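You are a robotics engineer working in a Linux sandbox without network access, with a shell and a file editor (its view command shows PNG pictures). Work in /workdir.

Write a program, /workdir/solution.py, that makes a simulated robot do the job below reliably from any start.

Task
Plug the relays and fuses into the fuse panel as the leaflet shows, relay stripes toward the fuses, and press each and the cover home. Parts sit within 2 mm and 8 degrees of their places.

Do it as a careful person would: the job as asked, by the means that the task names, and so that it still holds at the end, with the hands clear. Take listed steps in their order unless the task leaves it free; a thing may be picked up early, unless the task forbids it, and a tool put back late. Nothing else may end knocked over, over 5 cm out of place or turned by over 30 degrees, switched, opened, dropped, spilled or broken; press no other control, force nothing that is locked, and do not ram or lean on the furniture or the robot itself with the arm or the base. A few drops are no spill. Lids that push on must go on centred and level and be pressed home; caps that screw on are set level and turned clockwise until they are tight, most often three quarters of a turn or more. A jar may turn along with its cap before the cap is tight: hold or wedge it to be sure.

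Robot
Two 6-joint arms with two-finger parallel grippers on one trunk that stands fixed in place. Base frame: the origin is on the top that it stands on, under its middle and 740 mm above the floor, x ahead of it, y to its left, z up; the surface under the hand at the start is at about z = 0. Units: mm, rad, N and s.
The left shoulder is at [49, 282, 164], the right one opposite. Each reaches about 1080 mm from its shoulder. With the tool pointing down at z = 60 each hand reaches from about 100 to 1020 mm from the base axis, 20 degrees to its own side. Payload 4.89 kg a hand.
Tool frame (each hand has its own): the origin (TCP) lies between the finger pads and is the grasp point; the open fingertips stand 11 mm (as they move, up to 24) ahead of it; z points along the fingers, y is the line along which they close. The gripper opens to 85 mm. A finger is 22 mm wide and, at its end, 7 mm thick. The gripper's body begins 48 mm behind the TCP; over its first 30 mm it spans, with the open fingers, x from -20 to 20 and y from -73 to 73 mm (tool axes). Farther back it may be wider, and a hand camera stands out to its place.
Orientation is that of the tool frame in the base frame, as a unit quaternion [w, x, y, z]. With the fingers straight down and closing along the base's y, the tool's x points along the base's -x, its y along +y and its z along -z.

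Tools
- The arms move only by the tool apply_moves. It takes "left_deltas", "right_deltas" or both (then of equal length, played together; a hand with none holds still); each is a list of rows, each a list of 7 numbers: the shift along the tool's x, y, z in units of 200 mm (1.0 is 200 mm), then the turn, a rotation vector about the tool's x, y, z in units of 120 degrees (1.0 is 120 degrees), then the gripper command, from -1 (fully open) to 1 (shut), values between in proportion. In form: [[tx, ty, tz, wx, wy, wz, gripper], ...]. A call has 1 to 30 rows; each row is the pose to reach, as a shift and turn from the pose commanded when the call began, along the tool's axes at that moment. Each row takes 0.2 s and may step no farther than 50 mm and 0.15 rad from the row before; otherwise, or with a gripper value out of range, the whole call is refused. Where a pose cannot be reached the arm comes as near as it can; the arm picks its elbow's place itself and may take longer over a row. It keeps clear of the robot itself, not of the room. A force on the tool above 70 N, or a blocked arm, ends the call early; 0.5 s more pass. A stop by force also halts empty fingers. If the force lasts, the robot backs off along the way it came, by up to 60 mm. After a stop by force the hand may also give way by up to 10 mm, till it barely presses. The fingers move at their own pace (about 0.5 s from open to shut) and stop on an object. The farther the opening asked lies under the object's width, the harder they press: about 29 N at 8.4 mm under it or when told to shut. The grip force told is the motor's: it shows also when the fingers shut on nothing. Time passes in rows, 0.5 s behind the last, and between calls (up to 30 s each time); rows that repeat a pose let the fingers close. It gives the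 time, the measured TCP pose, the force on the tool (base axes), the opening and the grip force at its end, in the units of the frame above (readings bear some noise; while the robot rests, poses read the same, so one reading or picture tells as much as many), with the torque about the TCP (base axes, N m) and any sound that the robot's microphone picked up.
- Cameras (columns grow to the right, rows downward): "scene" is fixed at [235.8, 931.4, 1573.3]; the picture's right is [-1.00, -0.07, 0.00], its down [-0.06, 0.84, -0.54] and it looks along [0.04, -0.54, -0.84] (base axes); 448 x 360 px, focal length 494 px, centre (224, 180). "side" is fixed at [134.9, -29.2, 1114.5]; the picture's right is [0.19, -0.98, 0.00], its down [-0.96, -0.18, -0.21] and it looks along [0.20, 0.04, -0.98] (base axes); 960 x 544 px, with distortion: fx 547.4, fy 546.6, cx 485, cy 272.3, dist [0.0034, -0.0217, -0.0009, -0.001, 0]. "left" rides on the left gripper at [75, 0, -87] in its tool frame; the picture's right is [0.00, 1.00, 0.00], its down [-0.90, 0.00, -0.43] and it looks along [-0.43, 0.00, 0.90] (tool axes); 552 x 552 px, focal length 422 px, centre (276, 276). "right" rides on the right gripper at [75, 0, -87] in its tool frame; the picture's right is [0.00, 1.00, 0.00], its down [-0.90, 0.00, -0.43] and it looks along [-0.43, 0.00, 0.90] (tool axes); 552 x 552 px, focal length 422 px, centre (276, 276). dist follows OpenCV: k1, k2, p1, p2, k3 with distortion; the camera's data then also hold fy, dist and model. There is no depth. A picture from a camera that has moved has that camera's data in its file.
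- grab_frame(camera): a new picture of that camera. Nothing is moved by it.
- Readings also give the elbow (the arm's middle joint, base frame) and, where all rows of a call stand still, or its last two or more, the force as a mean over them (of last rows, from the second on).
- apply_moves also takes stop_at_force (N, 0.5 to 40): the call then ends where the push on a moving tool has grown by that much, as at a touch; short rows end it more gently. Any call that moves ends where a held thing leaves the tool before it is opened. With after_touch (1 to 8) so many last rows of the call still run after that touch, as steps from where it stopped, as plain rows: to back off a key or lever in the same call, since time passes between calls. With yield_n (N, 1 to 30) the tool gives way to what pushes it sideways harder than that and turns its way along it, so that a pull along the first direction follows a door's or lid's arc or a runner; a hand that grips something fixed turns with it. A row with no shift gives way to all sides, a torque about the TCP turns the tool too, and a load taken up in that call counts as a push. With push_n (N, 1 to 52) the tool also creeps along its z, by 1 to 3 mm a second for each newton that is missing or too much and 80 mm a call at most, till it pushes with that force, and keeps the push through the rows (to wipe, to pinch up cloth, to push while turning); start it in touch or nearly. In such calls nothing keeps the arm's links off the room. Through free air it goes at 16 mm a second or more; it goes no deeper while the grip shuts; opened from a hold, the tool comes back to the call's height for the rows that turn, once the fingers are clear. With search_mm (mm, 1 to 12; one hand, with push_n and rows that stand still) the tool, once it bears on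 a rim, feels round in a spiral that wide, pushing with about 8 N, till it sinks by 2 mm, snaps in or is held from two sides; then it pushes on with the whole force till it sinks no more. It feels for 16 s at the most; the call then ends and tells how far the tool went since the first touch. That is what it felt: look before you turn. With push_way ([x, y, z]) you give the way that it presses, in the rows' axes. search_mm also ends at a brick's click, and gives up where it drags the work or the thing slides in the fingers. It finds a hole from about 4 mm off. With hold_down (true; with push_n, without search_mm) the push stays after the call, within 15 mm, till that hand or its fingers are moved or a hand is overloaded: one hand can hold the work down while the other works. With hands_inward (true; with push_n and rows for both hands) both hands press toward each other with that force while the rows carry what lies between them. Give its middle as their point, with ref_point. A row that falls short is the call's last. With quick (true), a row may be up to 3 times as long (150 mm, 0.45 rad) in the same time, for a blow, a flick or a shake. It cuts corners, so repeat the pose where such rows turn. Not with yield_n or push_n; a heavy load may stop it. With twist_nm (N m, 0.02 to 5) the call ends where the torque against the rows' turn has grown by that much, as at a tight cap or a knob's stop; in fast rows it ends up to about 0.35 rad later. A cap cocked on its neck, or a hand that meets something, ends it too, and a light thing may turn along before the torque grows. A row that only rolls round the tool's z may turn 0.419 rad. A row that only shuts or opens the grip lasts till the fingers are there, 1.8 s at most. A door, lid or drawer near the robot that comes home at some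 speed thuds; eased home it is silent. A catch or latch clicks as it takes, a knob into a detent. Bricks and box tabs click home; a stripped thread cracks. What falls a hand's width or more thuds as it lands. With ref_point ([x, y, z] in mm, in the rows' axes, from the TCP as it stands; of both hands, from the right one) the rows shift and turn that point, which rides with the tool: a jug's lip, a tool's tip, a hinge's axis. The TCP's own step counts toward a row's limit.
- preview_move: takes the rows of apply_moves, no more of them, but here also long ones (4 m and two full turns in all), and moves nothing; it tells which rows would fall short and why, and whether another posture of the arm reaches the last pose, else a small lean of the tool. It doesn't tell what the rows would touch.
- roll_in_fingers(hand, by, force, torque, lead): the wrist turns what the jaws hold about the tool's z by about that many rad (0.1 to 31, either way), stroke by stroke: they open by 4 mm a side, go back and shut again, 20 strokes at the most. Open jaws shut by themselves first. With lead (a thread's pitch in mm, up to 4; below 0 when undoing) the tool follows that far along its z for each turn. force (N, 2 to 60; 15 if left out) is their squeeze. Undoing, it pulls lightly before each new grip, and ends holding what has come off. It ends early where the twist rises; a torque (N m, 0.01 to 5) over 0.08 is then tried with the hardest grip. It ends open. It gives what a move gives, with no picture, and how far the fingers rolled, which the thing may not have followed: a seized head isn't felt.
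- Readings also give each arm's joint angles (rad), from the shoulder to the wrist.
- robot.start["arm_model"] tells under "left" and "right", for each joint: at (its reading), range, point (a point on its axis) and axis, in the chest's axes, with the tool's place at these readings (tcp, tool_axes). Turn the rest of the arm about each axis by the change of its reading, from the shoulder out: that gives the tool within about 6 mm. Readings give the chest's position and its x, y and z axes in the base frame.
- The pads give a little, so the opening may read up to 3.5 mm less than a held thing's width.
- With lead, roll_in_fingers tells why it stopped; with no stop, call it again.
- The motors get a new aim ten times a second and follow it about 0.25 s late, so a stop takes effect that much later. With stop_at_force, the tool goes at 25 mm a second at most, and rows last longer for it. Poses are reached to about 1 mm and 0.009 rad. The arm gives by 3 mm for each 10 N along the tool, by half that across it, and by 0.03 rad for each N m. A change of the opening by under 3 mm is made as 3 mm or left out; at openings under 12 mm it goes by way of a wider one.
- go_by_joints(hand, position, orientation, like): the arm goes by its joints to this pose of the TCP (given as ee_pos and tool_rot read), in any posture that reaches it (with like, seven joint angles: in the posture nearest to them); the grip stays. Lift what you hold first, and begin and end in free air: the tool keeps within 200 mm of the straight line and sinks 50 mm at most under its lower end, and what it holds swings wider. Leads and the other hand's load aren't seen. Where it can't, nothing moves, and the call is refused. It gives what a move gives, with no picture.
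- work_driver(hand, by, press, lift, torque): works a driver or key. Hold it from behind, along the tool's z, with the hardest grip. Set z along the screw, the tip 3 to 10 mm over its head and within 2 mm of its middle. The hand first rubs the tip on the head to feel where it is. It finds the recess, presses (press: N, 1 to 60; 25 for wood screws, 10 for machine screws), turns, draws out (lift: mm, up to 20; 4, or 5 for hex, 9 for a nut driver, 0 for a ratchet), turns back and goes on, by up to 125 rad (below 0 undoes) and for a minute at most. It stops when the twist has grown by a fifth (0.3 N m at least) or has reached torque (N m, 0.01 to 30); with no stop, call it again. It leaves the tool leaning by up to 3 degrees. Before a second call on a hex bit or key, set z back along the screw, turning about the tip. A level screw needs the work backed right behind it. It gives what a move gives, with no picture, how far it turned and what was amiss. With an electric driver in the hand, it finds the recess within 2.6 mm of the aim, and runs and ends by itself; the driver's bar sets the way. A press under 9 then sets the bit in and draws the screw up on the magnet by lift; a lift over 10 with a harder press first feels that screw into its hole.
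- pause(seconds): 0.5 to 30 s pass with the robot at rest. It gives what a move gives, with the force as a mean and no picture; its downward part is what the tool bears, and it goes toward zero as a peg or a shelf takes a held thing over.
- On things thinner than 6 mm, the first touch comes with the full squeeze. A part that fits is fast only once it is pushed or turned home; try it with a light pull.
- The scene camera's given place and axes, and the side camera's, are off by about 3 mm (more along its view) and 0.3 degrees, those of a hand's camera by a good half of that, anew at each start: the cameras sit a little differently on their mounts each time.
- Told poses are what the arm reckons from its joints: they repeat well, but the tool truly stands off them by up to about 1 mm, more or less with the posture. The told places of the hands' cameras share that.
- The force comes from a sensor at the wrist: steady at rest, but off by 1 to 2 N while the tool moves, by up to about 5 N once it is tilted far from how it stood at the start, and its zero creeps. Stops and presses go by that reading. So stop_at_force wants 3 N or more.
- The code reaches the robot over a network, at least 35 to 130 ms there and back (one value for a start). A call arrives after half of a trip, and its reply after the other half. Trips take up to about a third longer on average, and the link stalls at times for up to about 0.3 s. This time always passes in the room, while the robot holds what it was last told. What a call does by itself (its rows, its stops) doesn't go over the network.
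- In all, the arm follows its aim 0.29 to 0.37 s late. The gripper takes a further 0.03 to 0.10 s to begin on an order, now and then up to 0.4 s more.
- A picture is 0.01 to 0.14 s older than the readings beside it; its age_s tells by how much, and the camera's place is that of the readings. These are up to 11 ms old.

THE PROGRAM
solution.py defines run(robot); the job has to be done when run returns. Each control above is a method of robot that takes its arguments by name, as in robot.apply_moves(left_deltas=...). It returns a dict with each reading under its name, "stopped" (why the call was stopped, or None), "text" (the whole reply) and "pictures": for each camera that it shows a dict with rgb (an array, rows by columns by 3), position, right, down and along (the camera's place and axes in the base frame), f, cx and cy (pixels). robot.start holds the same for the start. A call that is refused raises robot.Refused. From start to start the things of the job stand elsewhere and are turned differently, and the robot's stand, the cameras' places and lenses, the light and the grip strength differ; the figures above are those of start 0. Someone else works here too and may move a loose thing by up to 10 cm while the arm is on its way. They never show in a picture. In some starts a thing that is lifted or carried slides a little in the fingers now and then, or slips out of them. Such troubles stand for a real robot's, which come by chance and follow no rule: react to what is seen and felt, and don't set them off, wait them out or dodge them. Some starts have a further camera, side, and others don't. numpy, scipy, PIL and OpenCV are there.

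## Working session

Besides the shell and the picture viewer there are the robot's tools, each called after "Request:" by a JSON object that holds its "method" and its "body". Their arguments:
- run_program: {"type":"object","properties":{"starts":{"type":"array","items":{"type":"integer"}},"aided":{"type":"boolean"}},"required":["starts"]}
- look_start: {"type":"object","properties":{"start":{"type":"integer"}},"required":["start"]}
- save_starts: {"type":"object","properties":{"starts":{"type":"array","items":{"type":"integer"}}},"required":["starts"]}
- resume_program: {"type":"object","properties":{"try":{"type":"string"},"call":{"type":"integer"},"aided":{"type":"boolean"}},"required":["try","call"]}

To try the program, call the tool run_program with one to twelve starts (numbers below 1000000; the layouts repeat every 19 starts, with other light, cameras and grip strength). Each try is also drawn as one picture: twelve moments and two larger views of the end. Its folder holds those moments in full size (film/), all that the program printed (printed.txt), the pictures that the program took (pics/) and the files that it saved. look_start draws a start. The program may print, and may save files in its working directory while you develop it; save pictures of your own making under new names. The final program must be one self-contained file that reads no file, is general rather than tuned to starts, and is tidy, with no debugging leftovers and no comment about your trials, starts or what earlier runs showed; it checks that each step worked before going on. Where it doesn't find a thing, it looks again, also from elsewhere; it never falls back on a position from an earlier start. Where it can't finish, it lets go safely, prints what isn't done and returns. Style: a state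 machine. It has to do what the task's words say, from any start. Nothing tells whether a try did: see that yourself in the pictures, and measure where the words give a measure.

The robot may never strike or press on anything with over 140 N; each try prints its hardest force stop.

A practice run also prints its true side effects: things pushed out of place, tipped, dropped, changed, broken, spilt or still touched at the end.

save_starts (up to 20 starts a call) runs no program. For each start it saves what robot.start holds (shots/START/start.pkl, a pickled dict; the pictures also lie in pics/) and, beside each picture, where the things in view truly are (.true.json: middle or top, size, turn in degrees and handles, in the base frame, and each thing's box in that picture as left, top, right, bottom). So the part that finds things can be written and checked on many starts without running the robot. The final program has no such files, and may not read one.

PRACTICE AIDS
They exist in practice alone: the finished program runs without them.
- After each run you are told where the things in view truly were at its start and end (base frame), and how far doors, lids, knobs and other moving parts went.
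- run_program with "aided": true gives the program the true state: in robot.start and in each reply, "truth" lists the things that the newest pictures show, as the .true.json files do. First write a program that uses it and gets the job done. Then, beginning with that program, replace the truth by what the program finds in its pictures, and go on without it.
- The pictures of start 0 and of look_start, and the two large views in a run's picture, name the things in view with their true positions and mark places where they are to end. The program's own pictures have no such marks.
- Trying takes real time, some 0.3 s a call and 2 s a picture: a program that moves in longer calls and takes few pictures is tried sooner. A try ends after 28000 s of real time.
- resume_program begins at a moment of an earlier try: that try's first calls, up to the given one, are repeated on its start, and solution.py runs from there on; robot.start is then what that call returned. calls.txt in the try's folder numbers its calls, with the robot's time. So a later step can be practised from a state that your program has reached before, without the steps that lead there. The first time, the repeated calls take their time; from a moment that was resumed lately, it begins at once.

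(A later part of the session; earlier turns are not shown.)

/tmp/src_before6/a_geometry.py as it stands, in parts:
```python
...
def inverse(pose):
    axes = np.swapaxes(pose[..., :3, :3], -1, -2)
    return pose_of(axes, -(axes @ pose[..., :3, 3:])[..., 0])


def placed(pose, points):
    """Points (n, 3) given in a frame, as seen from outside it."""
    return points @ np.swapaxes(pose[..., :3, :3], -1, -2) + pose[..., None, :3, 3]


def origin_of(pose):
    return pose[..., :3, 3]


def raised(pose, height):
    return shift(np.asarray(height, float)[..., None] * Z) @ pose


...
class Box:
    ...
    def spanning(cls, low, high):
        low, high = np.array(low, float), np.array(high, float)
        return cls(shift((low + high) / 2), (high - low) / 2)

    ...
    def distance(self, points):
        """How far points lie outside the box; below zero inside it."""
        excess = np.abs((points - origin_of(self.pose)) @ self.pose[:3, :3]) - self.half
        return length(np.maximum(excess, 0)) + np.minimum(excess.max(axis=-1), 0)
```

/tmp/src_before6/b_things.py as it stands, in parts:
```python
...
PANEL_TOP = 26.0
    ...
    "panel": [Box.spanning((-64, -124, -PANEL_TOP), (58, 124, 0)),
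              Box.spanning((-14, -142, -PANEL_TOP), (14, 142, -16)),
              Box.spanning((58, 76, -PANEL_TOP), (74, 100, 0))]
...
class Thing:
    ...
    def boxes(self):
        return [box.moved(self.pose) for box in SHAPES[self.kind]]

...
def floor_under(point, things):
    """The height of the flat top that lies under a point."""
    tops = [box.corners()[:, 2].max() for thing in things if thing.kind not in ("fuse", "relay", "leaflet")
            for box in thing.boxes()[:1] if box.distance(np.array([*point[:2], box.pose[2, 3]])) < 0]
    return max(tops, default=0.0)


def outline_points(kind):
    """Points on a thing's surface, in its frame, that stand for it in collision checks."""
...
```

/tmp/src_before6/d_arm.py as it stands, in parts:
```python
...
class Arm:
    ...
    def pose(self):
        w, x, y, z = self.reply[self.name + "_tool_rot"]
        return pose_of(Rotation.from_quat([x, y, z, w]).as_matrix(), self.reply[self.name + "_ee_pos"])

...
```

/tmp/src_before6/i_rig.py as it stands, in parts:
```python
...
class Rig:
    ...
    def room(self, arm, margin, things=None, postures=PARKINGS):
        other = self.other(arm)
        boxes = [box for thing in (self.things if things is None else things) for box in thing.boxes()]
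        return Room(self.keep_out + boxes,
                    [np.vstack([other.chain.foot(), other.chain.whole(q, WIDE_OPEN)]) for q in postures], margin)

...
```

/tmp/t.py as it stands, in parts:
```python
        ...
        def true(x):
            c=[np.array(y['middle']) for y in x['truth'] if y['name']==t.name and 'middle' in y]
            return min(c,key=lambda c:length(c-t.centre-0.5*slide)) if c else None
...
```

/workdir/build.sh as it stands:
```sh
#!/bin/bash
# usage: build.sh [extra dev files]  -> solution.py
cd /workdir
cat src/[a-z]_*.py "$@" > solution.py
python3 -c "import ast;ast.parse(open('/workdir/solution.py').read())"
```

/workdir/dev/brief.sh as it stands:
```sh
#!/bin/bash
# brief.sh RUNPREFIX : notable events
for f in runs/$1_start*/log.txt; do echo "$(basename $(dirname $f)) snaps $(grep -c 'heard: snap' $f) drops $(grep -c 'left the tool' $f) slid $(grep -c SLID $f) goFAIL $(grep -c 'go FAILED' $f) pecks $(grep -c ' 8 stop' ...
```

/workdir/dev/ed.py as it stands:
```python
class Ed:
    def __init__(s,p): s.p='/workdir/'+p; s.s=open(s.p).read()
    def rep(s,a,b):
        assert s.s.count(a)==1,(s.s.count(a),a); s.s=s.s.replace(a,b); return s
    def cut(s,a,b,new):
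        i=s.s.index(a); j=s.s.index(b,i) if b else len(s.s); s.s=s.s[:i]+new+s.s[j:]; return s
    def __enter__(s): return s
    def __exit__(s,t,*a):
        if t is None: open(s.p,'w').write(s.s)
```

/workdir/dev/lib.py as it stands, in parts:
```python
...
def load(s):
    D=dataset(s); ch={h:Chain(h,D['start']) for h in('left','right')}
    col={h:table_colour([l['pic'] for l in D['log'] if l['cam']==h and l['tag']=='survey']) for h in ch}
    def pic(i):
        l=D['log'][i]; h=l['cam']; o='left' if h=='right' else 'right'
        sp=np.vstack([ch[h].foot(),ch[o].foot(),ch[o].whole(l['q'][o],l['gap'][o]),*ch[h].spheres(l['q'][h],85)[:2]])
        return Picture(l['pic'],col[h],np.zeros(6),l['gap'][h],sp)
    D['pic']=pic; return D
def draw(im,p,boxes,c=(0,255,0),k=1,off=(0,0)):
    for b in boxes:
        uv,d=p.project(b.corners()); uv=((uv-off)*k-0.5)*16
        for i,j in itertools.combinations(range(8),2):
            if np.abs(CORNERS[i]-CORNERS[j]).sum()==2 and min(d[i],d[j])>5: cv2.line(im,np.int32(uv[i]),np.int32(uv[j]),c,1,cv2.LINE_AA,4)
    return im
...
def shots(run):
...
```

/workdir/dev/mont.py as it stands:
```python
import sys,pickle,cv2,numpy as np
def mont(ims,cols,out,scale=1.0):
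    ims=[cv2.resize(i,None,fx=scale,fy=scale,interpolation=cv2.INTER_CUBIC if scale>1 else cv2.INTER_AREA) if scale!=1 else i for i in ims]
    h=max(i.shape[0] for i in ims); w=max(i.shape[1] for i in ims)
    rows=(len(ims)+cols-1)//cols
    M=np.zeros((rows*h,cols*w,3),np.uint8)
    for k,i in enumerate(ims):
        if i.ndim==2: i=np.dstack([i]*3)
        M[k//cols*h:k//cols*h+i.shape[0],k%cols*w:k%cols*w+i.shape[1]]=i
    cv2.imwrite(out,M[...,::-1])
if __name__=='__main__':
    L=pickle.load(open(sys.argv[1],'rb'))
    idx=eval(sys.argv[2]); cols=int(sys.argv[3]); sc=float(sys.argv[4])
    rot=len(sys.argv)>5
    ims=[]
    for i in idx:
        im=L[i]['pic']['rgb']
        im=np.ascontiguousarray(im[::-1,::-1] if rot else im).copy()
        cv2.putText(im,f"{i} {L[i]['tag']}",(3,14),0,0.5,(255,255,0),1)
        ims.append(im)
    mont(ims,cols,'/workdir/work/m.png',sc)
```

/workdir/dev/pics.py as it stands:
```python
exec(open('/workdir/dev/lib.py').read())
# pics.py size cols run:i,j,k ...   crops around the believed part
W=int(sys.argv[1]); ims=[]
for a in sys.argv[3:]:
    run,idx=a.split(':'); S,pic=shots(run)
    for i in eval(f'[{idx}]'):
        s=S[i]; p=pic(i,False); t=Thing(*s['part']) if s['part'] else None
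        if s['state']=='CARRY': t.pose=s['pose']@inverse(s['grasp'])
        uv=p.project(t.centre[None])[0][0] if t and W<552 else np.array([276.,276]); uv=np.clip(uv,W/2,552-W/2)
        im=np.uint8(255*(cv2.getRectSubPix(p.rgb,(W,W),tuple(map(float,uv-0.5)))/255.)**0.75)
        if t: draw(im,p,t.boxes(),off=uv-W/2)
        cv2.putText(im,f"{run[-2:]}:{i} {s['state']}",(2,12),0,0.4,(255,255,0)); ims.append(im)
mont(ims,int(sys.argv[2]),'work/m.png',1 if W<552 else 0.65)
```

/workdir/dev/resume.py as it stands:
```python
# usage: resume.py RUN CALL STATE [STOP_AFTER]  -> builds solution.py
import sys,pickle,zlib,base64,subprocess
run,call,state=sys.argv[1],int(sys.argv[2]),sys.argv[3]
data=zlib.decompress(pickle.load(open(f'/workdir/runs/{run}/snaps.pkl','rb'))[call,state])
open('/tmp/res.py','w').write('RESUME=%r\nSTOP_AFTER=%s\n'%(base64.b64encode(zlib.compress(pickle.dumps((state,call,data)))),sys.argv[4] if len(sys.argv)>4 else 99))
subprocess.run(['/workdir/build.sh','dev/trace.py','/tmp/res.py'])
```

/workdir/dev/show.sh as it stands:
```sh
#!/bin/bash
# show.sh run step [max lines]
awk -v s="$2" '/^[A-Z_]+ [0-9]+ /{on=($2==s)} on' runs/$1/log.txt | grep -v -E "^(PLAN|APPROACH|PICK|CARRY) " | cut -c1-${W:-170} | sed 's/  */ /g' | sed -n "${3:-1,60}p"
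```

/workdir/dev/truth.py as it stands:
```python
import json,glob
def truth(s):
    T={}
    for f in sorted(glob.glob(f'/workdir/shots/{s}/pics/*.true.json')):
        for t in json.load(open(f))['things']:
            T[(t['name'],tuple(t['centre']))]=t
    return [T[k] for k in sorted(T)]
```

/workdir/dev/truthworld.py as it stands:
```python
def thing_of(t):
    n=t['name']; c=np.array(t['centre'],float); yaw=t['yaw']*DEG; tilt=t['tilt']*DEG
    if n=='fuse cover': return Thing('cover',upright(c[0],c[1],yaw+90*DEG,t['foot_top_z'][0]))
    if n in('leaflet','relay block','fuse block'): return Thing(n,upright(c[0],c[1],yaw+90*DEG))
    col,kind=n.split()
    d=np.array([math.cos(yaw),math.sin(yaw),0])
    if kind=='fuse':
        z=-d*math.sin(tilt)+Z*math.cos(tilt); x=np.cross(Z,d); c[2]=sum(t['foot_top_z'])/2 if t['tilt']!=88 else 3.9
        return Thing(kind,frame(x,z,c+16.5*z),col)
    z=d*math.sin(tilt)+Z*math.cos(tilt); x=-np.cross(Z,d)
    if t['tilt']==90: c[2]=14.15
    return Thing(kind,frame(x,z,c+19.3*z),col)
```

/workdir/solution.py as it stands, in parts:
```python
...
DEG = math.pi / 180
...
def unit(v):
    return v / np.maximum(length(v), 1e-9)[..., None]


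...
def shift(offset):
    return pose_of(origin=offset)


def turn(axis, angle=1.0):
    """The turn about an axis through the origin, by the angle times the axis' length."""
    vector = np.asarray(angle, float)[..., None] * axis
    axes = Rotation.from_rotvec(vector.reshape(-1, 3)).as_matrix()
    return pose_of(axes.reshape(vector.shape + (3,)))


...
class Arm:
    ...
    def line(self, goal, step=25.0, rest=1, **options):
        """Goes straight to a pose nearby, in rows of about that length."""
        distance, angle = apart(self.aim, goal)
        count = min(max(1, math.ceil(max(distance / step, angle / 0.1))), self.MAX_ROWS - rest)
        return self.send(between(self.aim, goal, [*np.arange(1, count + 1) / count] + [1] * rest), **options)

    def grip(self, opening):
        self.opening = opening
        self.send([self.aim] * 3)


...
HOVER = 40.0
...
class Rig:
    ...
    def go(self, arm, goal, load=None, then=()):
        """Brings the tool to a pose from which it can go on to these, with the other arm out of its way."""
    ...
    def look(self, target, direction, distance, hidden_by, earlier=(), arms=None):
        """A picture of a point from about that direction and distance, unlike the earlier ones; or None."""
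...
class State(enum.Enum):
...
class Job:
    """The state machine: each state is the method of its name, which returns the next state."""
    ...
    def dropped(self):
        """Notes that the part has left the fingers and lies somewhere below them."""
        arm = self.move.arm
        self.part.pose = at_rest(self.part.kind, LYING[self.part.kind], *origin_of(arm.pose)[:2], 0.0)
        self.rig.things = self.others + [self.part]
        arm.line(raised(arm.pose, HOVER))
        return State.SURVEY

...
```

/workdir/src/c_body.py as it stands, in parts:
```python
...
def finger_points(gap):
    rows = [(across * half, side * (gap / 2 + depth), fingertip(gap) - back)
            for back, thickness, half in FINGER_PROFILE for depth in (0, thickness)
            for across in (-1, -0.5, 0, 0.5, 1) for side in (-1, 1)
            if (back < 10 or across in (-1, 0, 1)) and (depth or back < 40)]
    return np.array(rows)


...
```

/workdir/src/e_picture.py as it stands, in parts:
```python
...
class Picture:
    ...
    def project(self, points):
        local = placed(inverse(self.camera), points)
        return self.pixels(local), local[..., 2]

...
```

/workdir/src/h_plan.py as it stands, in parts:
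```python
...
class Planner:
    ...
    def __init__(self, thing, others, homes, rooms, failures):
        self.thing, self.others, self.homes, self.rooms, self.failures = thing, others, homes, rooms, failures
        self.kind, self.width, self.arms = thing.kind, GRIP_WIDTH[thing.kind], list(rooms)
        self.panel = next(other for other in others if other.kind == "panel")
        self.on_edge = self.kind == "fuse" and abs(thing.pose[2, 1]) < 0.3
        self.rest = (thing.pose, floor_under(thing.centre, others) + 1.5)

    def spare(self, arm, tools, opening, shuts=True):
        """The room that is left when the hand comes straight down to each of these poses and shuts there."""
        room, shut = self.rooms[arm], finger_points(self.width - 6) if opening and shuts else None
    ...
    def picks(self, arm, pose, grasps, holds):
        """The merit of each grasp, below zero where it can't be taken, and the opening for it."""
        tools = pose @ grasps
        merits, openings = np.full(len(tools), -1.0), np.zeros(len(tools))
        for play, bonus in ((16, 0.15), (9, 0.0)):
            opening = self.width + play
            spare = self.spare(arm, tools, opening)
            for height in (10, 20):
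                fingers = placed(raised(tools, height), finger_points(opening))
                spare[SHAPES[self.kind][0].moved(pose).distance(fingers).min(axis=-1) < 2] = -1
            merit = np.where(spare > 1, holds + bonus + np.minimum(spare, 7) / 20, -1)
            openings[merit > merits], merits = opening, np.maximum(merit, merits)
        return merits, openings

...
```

Request:
{"method": "run_program", "body": {"starts": [218,219,220,221,222,223], "aided": true}}

```text
start 218: the program ran to its end; ended at 2034 s after 1031 calls; force stops 0; side effects: none; picture: runs/025_start218/film.png
truly, at the start (base frame, mm): black relay middle [254.0, 46.0, 14.0], turned -164.0 degrees; blue relay middle [475.0, 262.0, 14.0], turned -60.0 degrees; black relay middle [512.0, 353.0, 14.0], turned 120.0 degrees; white relay middle [390.0, 358.0, 14.0], turned -27.0 degrees; blue relay middle [270.0, 163.0, 14.0], turned 65.0 degrees; green fuse middle [497.0, -22.0, 4.0], turned 83.0 degrees; yellow fuse middle [514.0, -94.0, 4.0], turned -140.0 degrees; red fuse middle [464.0, -357.0, 4.0], turned 10.0 degrees; green fuse middle [600.0, -95.0, 4.0], turned 42.0 degrees; orange fuse middle [378.0, -378.0, 4.0], turned 151.0 degrees; blue fuse middle [523.0, -234.0, 4.0], turned 154.0 degrees; yellow fuse middle [188.0, -211.0, 4.0], turned -34.0 degrees; orange fuse middle [538.0, -169.0, 4.0], turned -150.0 degrees; fuse cover middle [139.0, -40.0, 14.0], turned 106.0 degrees; leaflet middle [663.0, 161.0, 133.0], turned -91.0 degrees; relay block middle [305.0, 373.0, 11.0], turned -115.0 degrees
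truly, at the end (base frame, mm): black relay middle [404.0, 40.0, 34.0], turned -90.0 degrees; blue relay middle [404.0, 88.0, 34.0], turned -90.0 degrees; black relay middle [404.0, 136.0, 34.0], turned -90.0 degrees; white relay middle [404.0, -8.0, 34.0], turned -90.0 degrees; blue relay middle [404.0, -56.0, 34.0], turned -90.0 degrees; green fuse middle [340.0, 135.0, 31.0], turned -90.0 degrees; yellow fuse middle [340.0, -27.0, 31.0], turned -90.0 degrees; red fuse middle [340.0, 81.0, 31.0], turned -90.0 degrees; green fuse middle [340.0, 54.0, 31.0], turned 90.0 degrees; orange fuse middle [340.0, -54.0, 31.0], turned -90.0 degrees; blue fuse middle [340.0, 0.0, 31.0], turned -90.0 degrees; yellow fuse middle [340.0, 107.0, 31.0], turned -90.0 degrees; orange fuse middle [340.0, 27.0, 31.0], turned -90.0 degrees; fuse cover middle [340.0, 40.0, 40.0], turned -90.0 degrees
All parts and the cover are pressed home.
S lip lip lip lllllllFlip lip lFlip lFlip lSlllip lDlip lip lip lFlip lFlip lip C lip  t2034 r1223

start 219: the program ran to its end; ended at 1515 s after 821 calls; force stops 0; side effects: none; picture: runs/025_start219/film.png
truly, at the start (base frame, mm): black relay middle [486.0, 313.0, 14.0], turned -37.0 degrees; blue relay middle [271.0, 291.0, 14.0], turned 151.0 degrees; black relay middle [406.0, 224.0, 14.0], turned 131.0 degrees; white relay middle [262.0, 376.0, 14.0], turned -168.0 degrees; blue relay middle [283.0, 439.0, 14.0], turned -133.0 degrees; green fuse middle [260.0, -215.0, 4.0], turned 163.0 degrees; yellow fuse middle [486.0, -178.0, 4.0], turned 137.0 degrees; red fuse middle [199.0, -23.0, 4.0], turned -7.0 degrees; green fuse middle [518.0, -318.0, 4.0], turned -13.0 degrees; orange fuse middle [349.0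, -108.0, 8.0], turned -117.0 degrees; blue fuse middle [555.0, -167.0, 4.0], turned -147.0 degrees; yellow fuse middle [447.0, -118.0, 4.0], turned 141.0 degrees; orange fuse middle [544.0, -376.0, 4.0], turned 162.0 degrees; fuse cover middle [522.0, 74.0, 14.0], turned 76.0 degrees; fuse block middle [370.0, -235.0, 11.0], turned -90.0 degrees; leaflet middle [692.0, 2.0, 133.0], turned -89.0 degrees
truly, at the end (base frame, mm): black relay middle [404.0, 40.0, 34.0], turned -90.0 degrees; blue relay middle [404.0, 88.0, 34.0], turned -90.0 degrees; black relay middle [404.0, 136.0, 34.0], turned -90.0 degrees; white relay middle [404.0, -8.0, 34.0], turned -90.0 degrees; blue relay middle [404.0, -56.0, 34.0], turned -90.0 degrees; green fuse middle [340.0, 54.0, 31.0], turned 90.0 degrees; yellow fuse middle [340.0, -28.0, 31.0], turned -90.0 degrees; red fuse middle [340.0, 81.0, 31.0], turned 90.0 degrees; green fuse middle [340.0, 134.0, 31.0], turned -90.0 degrees; orange fuse middle [340.0, -55.0, 31.0], turned -90.0 degrees; blue fuse middle [340.0, -1.0, 31.0], turned 90.0 degrees; yellow fuse middle [340.0, 107.0, 31.0], turned -90.0 degrees; orange fuse middle [340.0, 26.0, 31.0], turned -90.0 degrees; fuse cover middle [340.0, 40.0, 40.0], turned -90.0 degrees
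All parts and the cover are pressed home.
S lFlip lip lFlip lFlip lFlip lip lip lip lip lFlip lFlip lFlip lFlip C lip  t1515 r925

start 220: the program ran to its end; ended at 2136 s after 1108 calls; force stops 0; side effects: none; picture: runs/025_start220/film.png
truly, at the start (base frame, mm): black relay middle [248.0, 279.0, 14.0], turned 33.0 degrees; blue relay middle [426.0, 383.0, 14.0], turned 17.0 degrees; black relay middle [457.0, 90.0, 14.0], turned 140.0 degrees; white relay middle [242.0, 370.0, 14.0], turned 174.0 degrees; blue relay middle [497.0, 382.0, 14.0], turned -120.0 degrees; green fuse middle [542.0, -60.0, 4.0], turned -176.0 degrees; yellow fuse middle [253.0, -102.0, 4.0], turned 56.0 degrees; red fuse middle [465.0, -214.0, 4.0], turned 119.0 degrees; green fuse middle [215.0, 14.0, 4.0], turned 131.0 degrees; orange fuse middle [236.0, -162.0, 4.0], turned 44.0 degrees; blue fuse middle [630.0, -240.0, 4.0], turned 43.0 degrees; yellow fuse middle [470.0, -253.0, 4.0], turned 144.0 degrees; orange fuse middle [239.0, -317.0, 4.0], turned 25.0 degrees; fuse cover middle [537.0, 206.0, 14.0], turned 82.0 degrees; relay block middle [387.0, 278.0, 11.0], turned -89.0 degrees; leaflet middle [689.0, 40.0, 133.0], turned -90.0 degrees
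truly, at the end (base frame, mm): black relay middle [404.0, 40.0, 34.0], turned -90.0 degrees; blue relay middle [404.0, 88.0, 34.0], turned -90.0 degrees; black relay middle [404.0, 136.0, 34.0], turned -90.0 degrees; white relay middle [404.0, -8.0, 34.0], turned -90.0 degrees; blue relay middle [404.0, -56.0, 34.0], turned -90.0 degrees; green fuse middle [340.0, 54.0, 31.0], turned 90.0 degrees; yellow fuse middle [340.0, 108.0, 31.0], turned -90.0 degrees; red fuse middle [340.0, 81.0, 31.0], turned -90.0 degrees; green fuse middle [340.0, 135.0, 31.0], turned -90.0 degrees; orange fuse middle [340.0, 26.0, 31.0], turned -90.0 degrees; blue fuse middle [340.0, 0.0, 31.0], turned 90.0 degrees; yellow fuse middle [340.0, -27.0, 31.0], turned -90.0 degrees; orange fuse middle [340.0, -55.0, 31.0], turned -90.0 degrees; fuse cover middle [340.0, 40.0, 40.0], turned -90.0 degrees
All parts and the cover are pressed home.
S lFlFlip lip llFliFlFlSlip lip lFlip lFlip lip lFlSlip lDlFlip lFlip lFlip lip lip C lFlip  t2136 r1297

start 221: the program ran to its end; ended at 2074 s after 1028 calls; force stops 0; side effects: none; picture: runs/025_start221/film.png
truly, at the start (base frame, mm): black relay middle [209.0, 154.0, 14.0], turned -179.0 degrees; blue relay middle [291.0, 403.0, 14.0], turned -76.0 degrees; black relay middle [361.0, 207.0, 14.0], turned 104.0 degrees; white relay middle [121.0, 258.0, 14.0], turned 159.0 degrees; blue relay middle [109.0, 143.0, 14.0], turned -34.0 degrees; green fuse middle [345.0, -69.0, 4.0], turned -92.0 degrees; yellow fuse middle [283.0, -169.0, 4.0], turned -94.0 degrees; red fuse middle [-11.0, -193.0, 4.0], turned 72.0 degrees; green fuse middle [87.0, -144.0, 4.0], turned 13.0 degrees; orange fuse middle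 [339.0, -144.0, 4.0], turned 68.0 degrees; yellow fuse middle [361.0, 18.0, 4.0], turned 125.0 degrees; orange fuse middle [220.0, -428.0, 4.0], turned 61.0 degrees; fuse cover middle [366.0, -350.0, 14.0], turned 112.0 degrees; leaflet middle [542.0, -26.0, 133.0], turned -90.0 degrees
truly, at the end (base frame, mm): black relay middle [254.0, 86.0, 34.0], turned -90.0 degrees; blue relay middle [254.0, 38.0, 34.0], turned -90.0 degrees; black relay middle [254.0, -10.0, 34.0], turned -90.0 degrees; white relay middle [254.0, -58.0, 34.0], turned -89.0 degrees; blue relay middle [254.0, -106.0, 34.0], turned -90.0 degrees; green fuse middle [190.0, 4.0, 31.0], turned -90.0 degrees; yellow fuse middle [190.0, 58.0, 31.0], turned -90.0 degrees; red fuse middle [190.0, 30.0, 31.0], turned 90.0 degrees; green fuse middle [190.0, 85.0, 31.0], turned -90.0 degrees; orange fuse middle [190.0, -104.0, 31.0], turned 90.0 degrees; blue fuse middle [190.0, -51.0, 31.0], turned -90.0 degrees; yellow fuse middle [190.0, -77.0, 31.0], turned 90.0 degrees; orange fuse middle [190.0, -23.0, 31.0], turned -90.0 degrees; fuse cover middle [190.0, -10.0, 40.0], turned -90.0 degrees
All parts and the cover are pressed home.
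S lFlip lFlip lip lFlip lFlFlip lFlip llFlip lFlip lip llFlip lFlip lFlip lDlDlFlip C lFlip  t2074 r1289

start 222: the program ran to its end; ended at 1794 s after 903 calls; force stops 0; side effects: none; picture: runs/025_start222/film.png
truly, at the start (base frame, mm): black relay middle [241.0, 229.0, 14.0], turned -177.0 degrees; blue relay middle [428.0, 575.0, 14.0], turned 121.0 degrees; black relay middle [271.0, 366.0, 14.0], turned 36.0 degrees; white relay middle [471.0, 358.0, 29.0], turned 141.0 degrees; blue relay middle [259.0, 146.0, 14.0], turned -94.0 degrees; green fuse middle [215.0, -15.0, 4.0], turned 98.0 degrees; yellow fuse middle [483.0, -196.0, 4.0], turned 2.0 degrees; red fuse middle [212.0, 90.0, 4.0], turned 72.0 degrees; green fuse middle [314.0, -20.0, 4.0], turned -175.0 degrees; orange fuse middle [515.0, -21.0, 4.0], turned 138.0 degrees; blue fuse middle [477.0, -144.0, 4.0], turned -55.0 degrees; yellow fuse middle [456.0, 83.0, 4.0], turned 160.0 degrees; orange fuse middle [449.0, -264.0, 4.0], turned 51.0 degrees; fuse cover middle [528.0, 174.0, 14.0], turned -79.0 degrees; relay block middle [473.0, 421.0, 11.0], turned -118.0 degrees; fuse block middle [370.0, -135.0, 11.0], turned -90.0 degrees
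truly, at the end (base frame, mm): black relay middle [404.0, 140.0, 34.0], turned -89.0 degrees; blue relay middle [404.0, 188.0, 34.0], turned -90.0 degrees; black relay middle [404.0, 236.0, 34.0], turned -90.0 degrees; white relay middle [404.0, 92.0, 34.0], turned -89.0 degrees; blue relay middle [404.0, 44.0, 34.0], turned -90.0 degrees; green fuse middle [340.0, 234.0, 31.0], turned -90.0 degrees; yellow fuse middle [340.0, 72.0, 31.0], turned 90.0 degrees; red fuse middle [340.0, 180.0, 31.0], turned -90.0 degrees; green fuse middle [340.0, 153.0, 31.0], turned -90.0 degrees; orange fuse middle [340.0, 45.0, 31.0], turned -90.0 degrees; blue fuse middle [340.0, 99.0, 31.0], turned -90.0 degrees; yellow fuse middle [340.0, 207.0, 31.0], turned -90.0 degrees; orange fuse middle [340.0, 126.0, 31.0], turned -90.0 degrees; fuse cover middle [340.0, 140.0, 40.0], turned -90.0 degrees
All parts and the cover are pressed home.
S lip lFlFlip lip lip lFlip lip lSlFlip lFlip lFlip lip lip lip lFlip C lip  t1794 r1175

start 223: the program ran to its end; ended at 1951 s after 988 calls; force stops 0; side effects: none; picture: runs/025_start223/film.png
truly, at the start (base frame, mm): black relay middle [255.0, 393.0, 14.0], turned 4.0 degrees; blue relay middle [417.0, 353.0, 14.0], turned -138.0 degrees; black relay middle [193.0, -87.0, 14.0], turned 108.0 degrees; white relay middle [361.0, 418.0, 14.0], turned -132.0 degrees; blue relay middle [225.0, 212.0, 14.0], turned 166.0 degrees; green fuse middle [122.0, -291.0, 4.0], turned -10.0 degrees; yellow fuse middle [447.0, -202.0, 4.0], turned 92.0 degrees; red fuse middle [270.0, -170.0, 4.0], turned -34.0 degrees; green fuse middle [251.0, -438.0, 4.0], turned 122.0 degrees; orange fuse middle [72.0, -120.0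, 4.0], turned 28.0 degrees; blue fuse middle [437.0, -142.0, 4.0], turned 1.0 degrees; yellow fuse middle [191.0, -320.0, 4.0], turned -134.0 degrees; orange fuse middle [484.0, -391.0, 4.0], turned 167.0 degrees; fuse cover middle [443.0, 14.0, 14.0], turned 85.0 degrees; leaflet middle [630.0, -21.0, 133.0], turned -92.0 degrees; fuse block middle [320.0, -285.0, 11.0], turned -90.0 degrees
truly, at the end (base frame, mm): black relay middle [354.0, 86.0, 34.0], turned -90.0 degrees; blue relay middle [354.0, 38.0, 34.0], turned -90.0 degrees; black relay middle [354.0, -10.0, 34.0], turned -91.0 degrees; white relay middle [354.0, -58.0, 34.0], turned -90.0 degrees; blue relay middle [354.0, -106.0, 34.0], turned -90.0 degrees; yellow fuse middle [290.0, 57.0, 31.0], turned -90.0 degrees; red fuse middle [290.0, 30.0, 31.0], turned -90.0 degrees; green fuse middle [290.0, 84.0, 31.0], turned 90.0 degrees; orange fuse middle [290.0, -105.0, 31.0], turned 90.0 degrees; blue fuse middle [290.0, -51.0, 31.0], turned -90.0 degrees; orange fuse middle [290.0, -24.0, 31.0], turned -90.0 degrees; fuse cover middle [290.0, -10.0, 40.0], turned -90.0 degrees
All parts and the cover are pressed home.
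S lip lip lFlip lFlip lFlip lip lip lip lDlFlip lFlip lFlFlFlip lFlip lFlSlip C lip  t1951 r1145
```

```bash
cd /workdir && dev/brief.sh 025 | cut -c1-150
```

```text
025_start218 snaps 14 drops 1 slid 0 goFAIL 1 pecks 37
025_start219 snaps 14 drops 0 slid 0 goFAIL 0 pecks 25
025_start220 snaps 14 drops 2 slid 0 goFAIL 1 pecks 30
025_start221 snaps 14 drops 0 slid 0 goFAIL 6 pecks 26
025_start222 snaps 14 drops 1 slid 1 goFAIL 2 pecks 36
025_start223 snaps 14 drops 1 slid 2 goFAIL 3 pecks 33
```

```bash
cd /workdir && dev/show.sh 025_start218 3 1,42; echo; dev/show.sh 025_start220 2 1,60 | cut -c1-130; ls runs/025_start223/film
```

```text
LOCATE 3 ('relay', 'blue') #183 t356 r259
 examine pic 40 [273.9 169.6 14. ] z [4. 9. 0.] ev 0.80 False
 examine pic 41 [273.5 169. 14. ] z [4. 9. 0.] ev 0.73 True
 move left plug lean 45 open 37.0 merit 2.01 to [404.8 -55. 53.6]
 refit pic 42 [-0.2 -0.3 0. ] 0.5deg ev 0.74
 #199 l [279.6 184.2 36.8] F [-3.3 0.1 -2.1] gap 37.2 6 stop 
LOCATE 3 ('relay', 'blue') #200 t395 r280
 examine pic 43 [273.6 169.3 14. ] z [4. 9. 0.] ev 0.78 False
 examine pic 44 [273.6 169. 14. ] z [4. 9. 0.] ev 0.76 True
 move right plug lean 50 open 37.0 merit 1.92 to [404.9 -55.1 53.6]
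 refit pic 45 [0.3 0.3 0. ] 0.2deg ev 0.75
 #216 r [279.9 183.4 29.5] F [ 2.4 -2.3 2.8] gap 37.2 6 stop 
LOCATE 3 ('relay', 'blue') #217 t431 r300
 examine pic 46 [274.2 170.2 14. ] z [4. 9. 0.] ev 0.77 False
 examine pic 47 [273.7 169.2 14. ] z [4. 9. 0.] ev 0.73 True
 move left fetch lean 0 open 37.0 merit 0.97 to [252. 126.9 14. ]
 refit pic 48 [-0.1 -0.2 0. ] 0.1deg ev 0.79
 #234 l [274.3 171.9 39.5] F [-0.5 -0.2 -0.2] gap 36.7 6 stop 
LOCATE 3 ('relay', 'blue') #235 t483 r337
 examine pic 49 [273.7 169.9 14. ] z [4. 9. 0.] ev 0.78 False
 examine pic 50 [273.5 169.3 14. ] z [4. 9. 0.] ev 0.75 True
 move left plug lean 60 open 37.0 merit 1.59 to [404.8 -55. 53.6]
 refit pic 51 [-0.4 -0.7 0. ] 0.0deg ev 0.71
 #249 l [279.7 182.3 38.1] F [-2.8 -0.6 -0.3] gap 37.2 6 stop 
LOCATE 3 ('relay', 'blue') #250 t516 r361
 examine pic 52 [273.8 169.5 14. ] z [4. 9. 0.] ev 0.79 False
 examine pic 53 [273.5 169.1 14. ] z [4. 9. 0.] ev 0.77 True
 move left fetch lean 0 open 37.0 merit 0.97 to [252. 126.9 14. ]
 refit pic 54 [ 0.2 -0.2 0. ] 0.3deg ev 0.75
 #263 l [274. 170.9 36.7] F [-1.2 -1.1 -1.2] gap 37.2 6 stop 
LOCATE 3 ('relay', 'blue') #264 t550 r392
 examine pic 55 [273.7 169.2 14. ] z [4. 9. 0.] ev 0.83 False
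 examine pic 56 [273.7 169.2 14. ] z [4. 9. 0.] ev 0.78 True
 move right fetch lean 0 open 37.0 merit 0.97 to [240. 133.8 14. ]
 refit pic 57 [0. 0.2 0. ] 0.3deg ev 0.79
 #278 r [274.1 170.9 30.5] F [-0.6 -0.5 0.6] gap 37.2 6 stop 
LOCATE 3 ('relay', 'blue') #279 t588 r451
 examine pic 58 [274.1 170.1 14. ] z [4. 9. 0.] ev 0.77 False
 examine pic 59 [273.9 169.8 14. ] z [4. 9. 0.] ev 0.73 True
 move right fetch lean 15 open 37.0 merit 0.83 to [240. 133.8 14. ]
 refit pic 60 [ 0.3 -0.5 0. ] 1.5deg ev 0.72
 #293 r [274.6 173.2 29.1] F [-0.1 -0.5 1.4] gap 37.2 6 stop 

LOCATE 2 ('relay', 'blue') #193 t392 r324
 examine pic 42 [429.2 385.5 25.1] z [ 0. 10. 0.] ev 0.09 False
LOCATE 2 ('relay', 'blue') #198 t401 r335
 examine pic 43 [438.9 455. 14. ] z [9. 4. 0.] ev 0.80 False
 examine pic 44 [438.8 454.9 14. ] z [9. 4. 0.] ev 0.73 True
 move left fetch lean 0 open 44.0 merit 1.38 to [402. 456.9 14. ]
 refit pic 45 [-0. 0.2 0. ] 0.7deg ev 0.80
SET_DOWN 2 #216 t442 r374
 #218 l [392.4 451.3 25.3] F [-0.5 -0.7 0.5] gap 28.0 4 stop 
LOCATE 2 ('relay', 'blue') #220 t449 r377
 examine pic 46 [390.4 451.2 14. ] z [9. 5. 0.] ev 0.80 False
 examine pic 47 [390.2 451.1 14. ] z [9. 5. 0.] ev 0.72 True
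 move left plug lean 60 open 44.0 merit 2.19 to [403.7 88.3 53.6]
 refit pic 48 [-0.3 -0.4 0. ] 0.3deg ev 0.74
PLUG_IN 2 #241 t485 r399
 #242 l [403.9 79.1 69.3] F [-0.1 -1.7 0.4] gap 28.0 6 stop off [ 0.2 -0.3 16.4]
 #245 l [403.3 78.1 68.9] F [ 0.1 -2.1 1. ] gap 28.0 8 stop off [-0.4 -1.3 16. ]
 #248 l [404.3 79.9 69.4] F [ 0.1 -1.8 0.7] gap 28.0 8 stop off [ 0.6 0.5 16.4]
SET_DOWN 2 #252 t504 r410
 #253 l [401.8 458.4 31.8] F [-0.1 3.4 0.8] gap 28.0 6 stop 
LOCATE 2 ('relay', 'blue') #255 t509 r412
 examine pic 51 [384. 448.7 14. ] z [8. 5. 0.] ev 0.83 False
 examine pic 52 [383.8 448.6 14. ] z [8. 5. 0.] ev 0.74 True
 move left fetch lean 0 open 44.0 merit 1.38 to [222. 113.1 14. ]
 refit pic 53 [-0.1 0.4 0. ] 0.0deg ev 0.80
SET_DOWN 2 #273 t547 r448
 #275 l [212.5 118.3 25.3] F [-0.8 -0.9 1. ] gap 28.0 4 stop 
LOCATE 2 ('relay', 'blue') #277 t555 r451
 examine pic 54 [210.5 120. 13.7] z [ 9. -5. 1.] ev 0.84 False
 examine pic 55 [209.3 120.4 14. ] z [ 9. -5. 0.] ev 0.76 True
 move right plug lean 45 open 44.0 merit 2.39 to [403.3 88. 53.6]
 refit pic 56 [ 1.6 -1. 0. ] 0.2deg ev 0.73
 #296 r [224.8 110.8 65.7] F [-2.2 -0.1 -2.4] gap 0.0 stopped in row 4 (right hand): the held thing left the tool; the commanded p
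SURVEY 2 #297 t591 r479
 stock 18 [('relay block', 386, 278), ('fuse block', 369, -235), ('blue fuse', 625, -244), ('yellow fuse', 249, -106), ('yellow fu
LOCATE 2 ('relay', 'blue') #343 t662 r538
 examine pic 72 [206.8 129.5 14. ] z [10. -3. 0.] ev 0.79 False
 examine pic 73 [206.1 129.3 14. ] z [10. -3. 0.] ev 0.75 True
 move right plug lean 45 open 44.0 merit 2.39 to [403.3 88. 53.6]
 refit pic 74 [0.2 0. 0. ] 0.9deg ev 0.76
PLUG_IN 2 #366 t725 r570
 #368 r [403.8 75.8 62. ] F [ 0.9 -0.9 2.3] gap 28.0 8 stop off [ 0.5 -0.5 4.6]
 #369 r [403.6 76.1 62.1] F [1.1 0. 2.7] gap 28.0 8 stop off [ 0.3 -0.2 4.6]
 #370 r [403.7 75.8 61.6] F [-0.9 -1.7 13.7] gap 28.0 13 off [ 0.3 -0.5 4.2]
PRESS 2 #372 t736 r574
 refit pic 77 [-0.1 -0.4 0. ] 0.9deg ev 0.76
 #377 r [404.3 87.9 77. ] F [ 0. -1. 2.1] gap 0.0 28 stop heard: snap
00_0s.png
01_45s.png
02_129s.png
03_198s.png
04_316s.png
05_454s.png
06_702s.png
07_970s.png
08_1195s.png
09_1397s.png
10_1719s.png
11_1951s.png
```

```bash
cd /workdir && dev/show.sh 025_start218 3 43,52; python dev/pics.py 330 4 025_start218:46,47,48,57
```

```text
SET_DOWN 3 #298 t638 r503
 #300 r [240.1 123.5 31.1] F [ 0.7 -0.7 2. ] gap 28.4 4 stop 
LOCATE 3 ('relay', 'blue') #302 t646 r506
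 examine pic 61 [240.9 120.4 14. ] z [-0. 10. 0.] ev 0.78 False
 examine pic 62 [241. 119.6 14. ] z [ 0. 10. 0.] ev 0.73 True
 move right plug lean 25 open 44.0 merit 2.24 to [404.9 -55.1 53.6]
 refit pic 63 [ 0.2 -0.5 0. ] 0.2deg ev 0.74
PLUG_IN 3 #324 t686 r531
 #326 r [405.6 -69.2 54.7] F [-1.8 -0.8 -1.5] gap 28.1 8 stop off [ 0.7 -0.9 6.6]
 #327 r [405.4 -69.2 54.6] F [-2.7 -1.2 -0.1] gap 28.1 8 stop off [ 0.5 -0.9 6.5]
```

View /workdir/work/m.png

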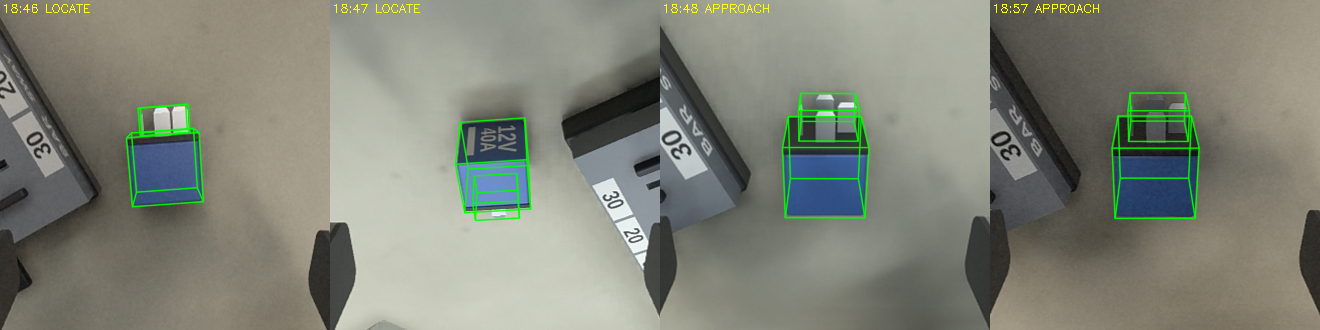

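```bash
cd /workdir && cat > work/t2.py <<'E'
exec(open('/workdir/dev/lib.py').read())
S,pic=shots('025_start218'); ims=[]
for i in (46,47,48):
    s=S[i]; p=pic(i,False); pan=[Thing(*t) for t in s['things'] if t[0]=='panel'][0]; t=Thing(*s['part'])
    c=placed(pan.pose,np.array([[-64,124,-13.]]))
    uv=p.project(c)[0][0]; W=200;k=2.2
    im=cv2.resize(np.uint8(255*(cv2.getRectSubPix(p.rgb,(W,W),tuple(map(float,uv-0.5)))/255.)**0.6),None,fx=k,fy=k,interpolation=cv2.INTER_CUBIC)
    draw(im,p,pan.boxes()+t.boxes()[:1],k=k,off=uv-W/2); ims.append(im)
print(pan.pose[:3,3],c,t.centre, pan.boxes()[0].distance(placed(t.pose,outline_points('relay'))).min())
s=S[48]; tool=Thing(*s['part']).pose@s['grasp']; print(origin_of(tool))
for h in (0,4,8,12): print(h,pan.boxes()[0].distance(placed(raised(tool,h),finger_points(37))).min())
F=placed(inverse(pan.pose)@tool,finger_points(37)); print(F[np.argsort(pan.boxes()[0].distance(placed(tool,finger_points(37))))[:4]])
mont(ims,3,'work/m.png',1)
E
python work/t2.py
```

```text
[370.9   40.97  26.  ] [[306.94 164.99  13.  ]] [273.7  169.17  14.  ] 17.944877129611893
[274.77 171.39  25.2 ]
0 1.910097244121303
4 1.910097244121303
8 2.985654150465706
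12 3.1017316764005787
[[-61.2  125.91  -4.16]
 [-65.93 115.98  -4.16]
 [-62.78 114.47   2.84]
 [-58.04 124.4    2.84]]
```

View /workdir/work/m.png

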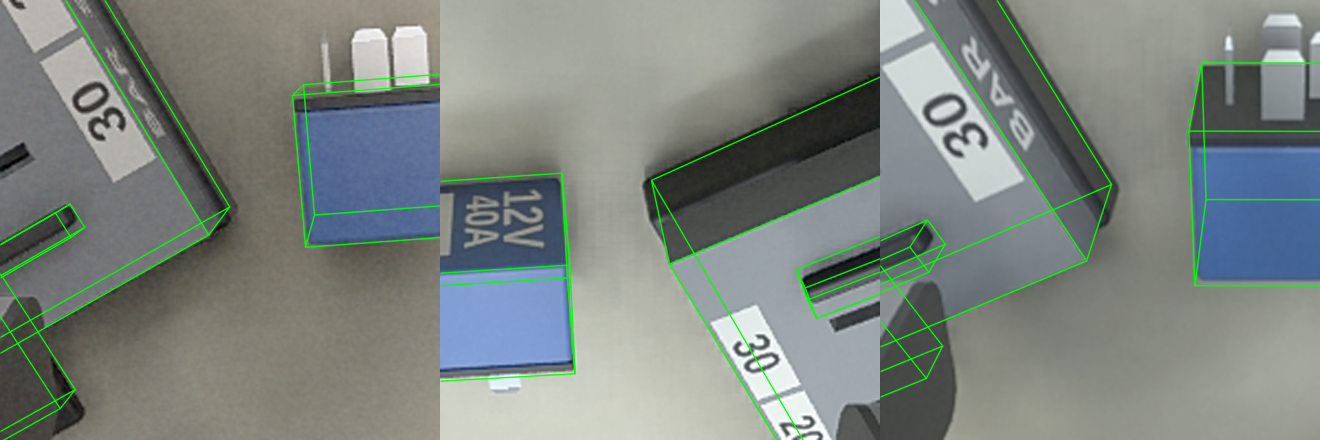

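```bash
cd /workdir && python - <<'E'
exec(open('dev/ed.py').read())
with Ed('src/c_body.py') as e:
    e.rep("if (back < 10 or across in (-1, 0, 1)) and (depth or back < 40)]","if (back < (30 if depth else 10) or across in (-1, 0, 1)) and (depth or back < 40)]")
with Ed('src/b_things.py') as e:
    e.rep("""              Box.spanning((-14, -142,""","""              Box.spanning((-65.5, -125.5, -PANEL_TOP), (59.5, 125.5, -12)),
              Box.spanning((-14, -142,""")
with Ed('src/h_plan.py') as e:
    e.rep("""        self.rest = (thing.pose, floor_under(thing.centre, others) + 1.5)
""","""        self.rest = (thing.pose, floor_under(thing.centre, others) + 1.5)
        # After each failure the fingers are given more room.
        self.finger_room = 1 + min(1.5 * len(failures), 4)
""")
    e.rep("merit = np.where(spare > 1, holds + bonus","merit = np.where(spare > self.finger_room, holds + bonus")
E
grep -n "^CARRY 13\|^PICK 13" runs/025_start2*/log.txt; python -c "
import json;d=json.load(open('shots/0/pics/000_scene.true.json'))
print([t for t in (d if isinstance(d,list) else d['things']) if 'cover' in t['name']])" 2>&1 | cut -c1-600
```

```text
runs/025_start218/log.txt:412:PICK 13  #1001 t1972 r1201
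runs/025_start218/log.txt:413:CARRY 13  #1005 t1979 r1204
runs/025_start219/log.txt:326:PICK 13  #791 t1457 r904
runs/025_start219/log.txt:327:CARRY 13  #795 t1463 r906
runs/025_start220/log.txt:412:PICK 13  #1057 t2044 r1260
runs/025_start220/log.txt:413:CARRY 13  #1061 t2051 r1262
runs/025_start220/log.txt:423:PICK 13  #1077 t2076 r1275
runs/025_start220/log.txt:424:CARRY 13  #1081 t2083 r1277
runs/025_start221/log.txt:419:PICK 13  #971 t1968 r1246
runs/025_start221/log.txt:420:CARRY 13  #975 t1974 r1248
runs/025_start221/log.txt:422:CARRY 13  #975 t1974 r1248
runs/025_start221/log.txt:434:PICK 13  #998 t2013 r1267
runs/025_start221/log.txt:435:CARRY 13  #1002 t2020 r1269
runs/025_start222/log.txt:346:PICK 13  #874 t1742 r1158
runs/025_start222/log.txt:347:CARRY 13  #878 t1748 r1160
runs/025_start223/log.txt:386:PICK 13  #958 t1890 r1125
runs/025_start223/log.txt:387:CARRY 13  #962 t1897 r1127
[{'name': 'fuse cover', 'centre': [514.0, -44.0, 14.0], 'size': [228.0, 42.0, 28.0], 'yaw': -90.0, 'tilt': 0, 'foot_top_z': [0.0, 28.0], 'box': [157, 153, 176, 201]}]
```

```bash
cd /workdir && cat > dev/dropcover.py <<'E'

# ---- experiment: let the cover go at a share of its way, then look at it
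def _carry(self):
    move,arm=self.move,self.move.arm
    if CUR.get('dropped'): return _old_carry(self)
    CUR['dropped']=True
    load = placed(inverse(move.grasp), outline_points(self.part.kind)); tool=move.goal@move.grasp
    follow=arm.follow
    def part(path):
        if not arm.opening and arm.gap>20:
            p=placed(inverse(self.fixed[0].pose),origin_of(path)); i=int(np.argmin(np.abs(p[:,0]-DROP_X))); 
            goal=shift(DROP_SHIFT)@path[i]@turn(Z,DROP_TURN*DEG)
            follow(path[:i+1]); arm.line(goal); print('drop at',p[i].round(),origin_of(arm.pose@inverse(move.grasp)))
            arm.grip(60); arm.grip(0); return False
        return follow(path)
    arm.follow=part
    self.rig.go(arm, raised(tool, HOVER), load, [tool]); del arm.follow
    state=self.dropped()
    if not LOOK_ONLY: return state
    for d in ((0,0,1),(-0.8,0,1),(0.3,0.8,1),(0.3,-0.8,1)):
        self.rig.look(self.part.centre*(1,1,0)+50*Z,unit(np.array(d,float)),260,[])
    print([t for t in CUR['truth'] if 'cover' in t['name']])
    return State.DONE
_old_carry=Job.carry; Job.carry=_carry
E
cat > dev/dc.sh <<'E'
#!/bin/bash
# dc.sh RUN CALL X SHIFT TURN LOOK_ONLY
cd /workdir; python dev/resume.py $1 $2 CARRY; cat dev/dropcover.py >> solution.py; echo "DROP_X=$3; DROP_SHIFT=$4; DROP_TURN=$5; LOOK_ONLY=$6" >> solution.py
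E
chmod +x dev/dc.sh; dev/dc.sh 025_start219 795 34 "(0,0,0)" 0 True
```

```text
(no output)
```

Request:
{"method": "resume_program", "body": {"try": "025_start219", "call": 795, "aided": true}}

```text
start 219: the program ran to its end; ended at 1500 s after 21 calls; force stops 0; side effects: none; picture: runs/026_start219/film.png
truly, at the start (base frame, mm): black relay middle [486.0, 313.0, 14.0], turned -37.0 degrees; blue relay middle [271.0, 291.0, 14.0], turned 151.0 degrees; black relay middle [406.0, 224.0, 14.0], turned 131.0 degrees; white relay middle [262.0, 376.0, 14.0], turned -168.0 degrees; blue relay middle [283.0, 439.0, 14.0], turned -133.0 degrees; green fuse middle [260.0, -215.0, 4.0], turned 163.0 degrees; yellow fuse middle [486.0, -178.0, 4.0], turned 137.0 degrees; red fuse middle [199.0, -23.0, 4.0], turned -7.0 degrees; green fuse middle [518.0, -318.0, 4.0], turned -13.0 degrees; orange fuse middle [349.0, -108.0, 8.0], turned -117.0 degrees; blue fuse middle [555.0, -167.0, 4.0], turned -147.0 degrees; yellow fuse middle [447.0, -118.0, 4.0], turned 141.0 degrees; orange fuse middle [544.0, -376.0, 4.0], turned 162.0 degrees; fuse cover middle [522.0, 74.0, 14.0], turned 76.0 degrees; fuse block middle [370.0, -235.0, 11.0], turned -90.0 degrees; leaflet middle [692.0, 2.0, 133.0], turned -89.0 degrees
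truly, at the end (base frame, mm): black relay middle [404.0, 40.0, 34.0], turned -90.0 degrees; blue relay middle [404.0, 88.0, 34.0], turned -90.0 degrees; black relay middle [404.0, 136.0, 34.0], turned -90.0 degrees; white relay middle [404.0, -8.0, 34.0], turned -90.0 degrees; blue relay middle [404.0, -56.0, 34.0], turned -90.0 degrees; green fuse middle [340.0, 53.0, 31.0], turned 90.0 degrees; yellow fuse middle [340.0, -28.0, 31.0], turned -90.0 degrees; red fuse middle [340.0, 81.0, 31.0], turned 90.0 degrees; green fuse middle [340.0, 134.0, 31.0], turned -90.0 degrees; orange fuse middle [340.0, -55.0, 31.0], turned -90.0 degrees; blue fuse middle [340.0, -1.0, 31.0], turned 90.0 degrees; yellow fuse middle [340.0, 107.0, 31.0], turned -90.0 degrees; orange fuse middle [340.0, 26.0, 31.0], turned -90.0 degrees; fuse cover middle [393.0, 47.0, 54.0], turned -3.0 degrees; fuse block middle [370.0, -235.0, 11.0], turned -90.0 degrees; leaflet middle [692.0, 2.0, 133.0], turned -89.0 degrees
drop at [ 34.  11. 100.] [404.1  51.2 102.3]
[{'name': 'fuse cover', 'centre': [393.0, 47.0, 54.0], 'size': [228.0, 42.0, 28.0], 'yaw': -3.0, 'tilt': 32, 'foot_top_z': [28.0, 79.0]}]
 t1500 r398
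```

```bash
cd /workdir && python dev/pics.py 552 4 026_start219:0,1,2,3
```

```text
(no output)
```

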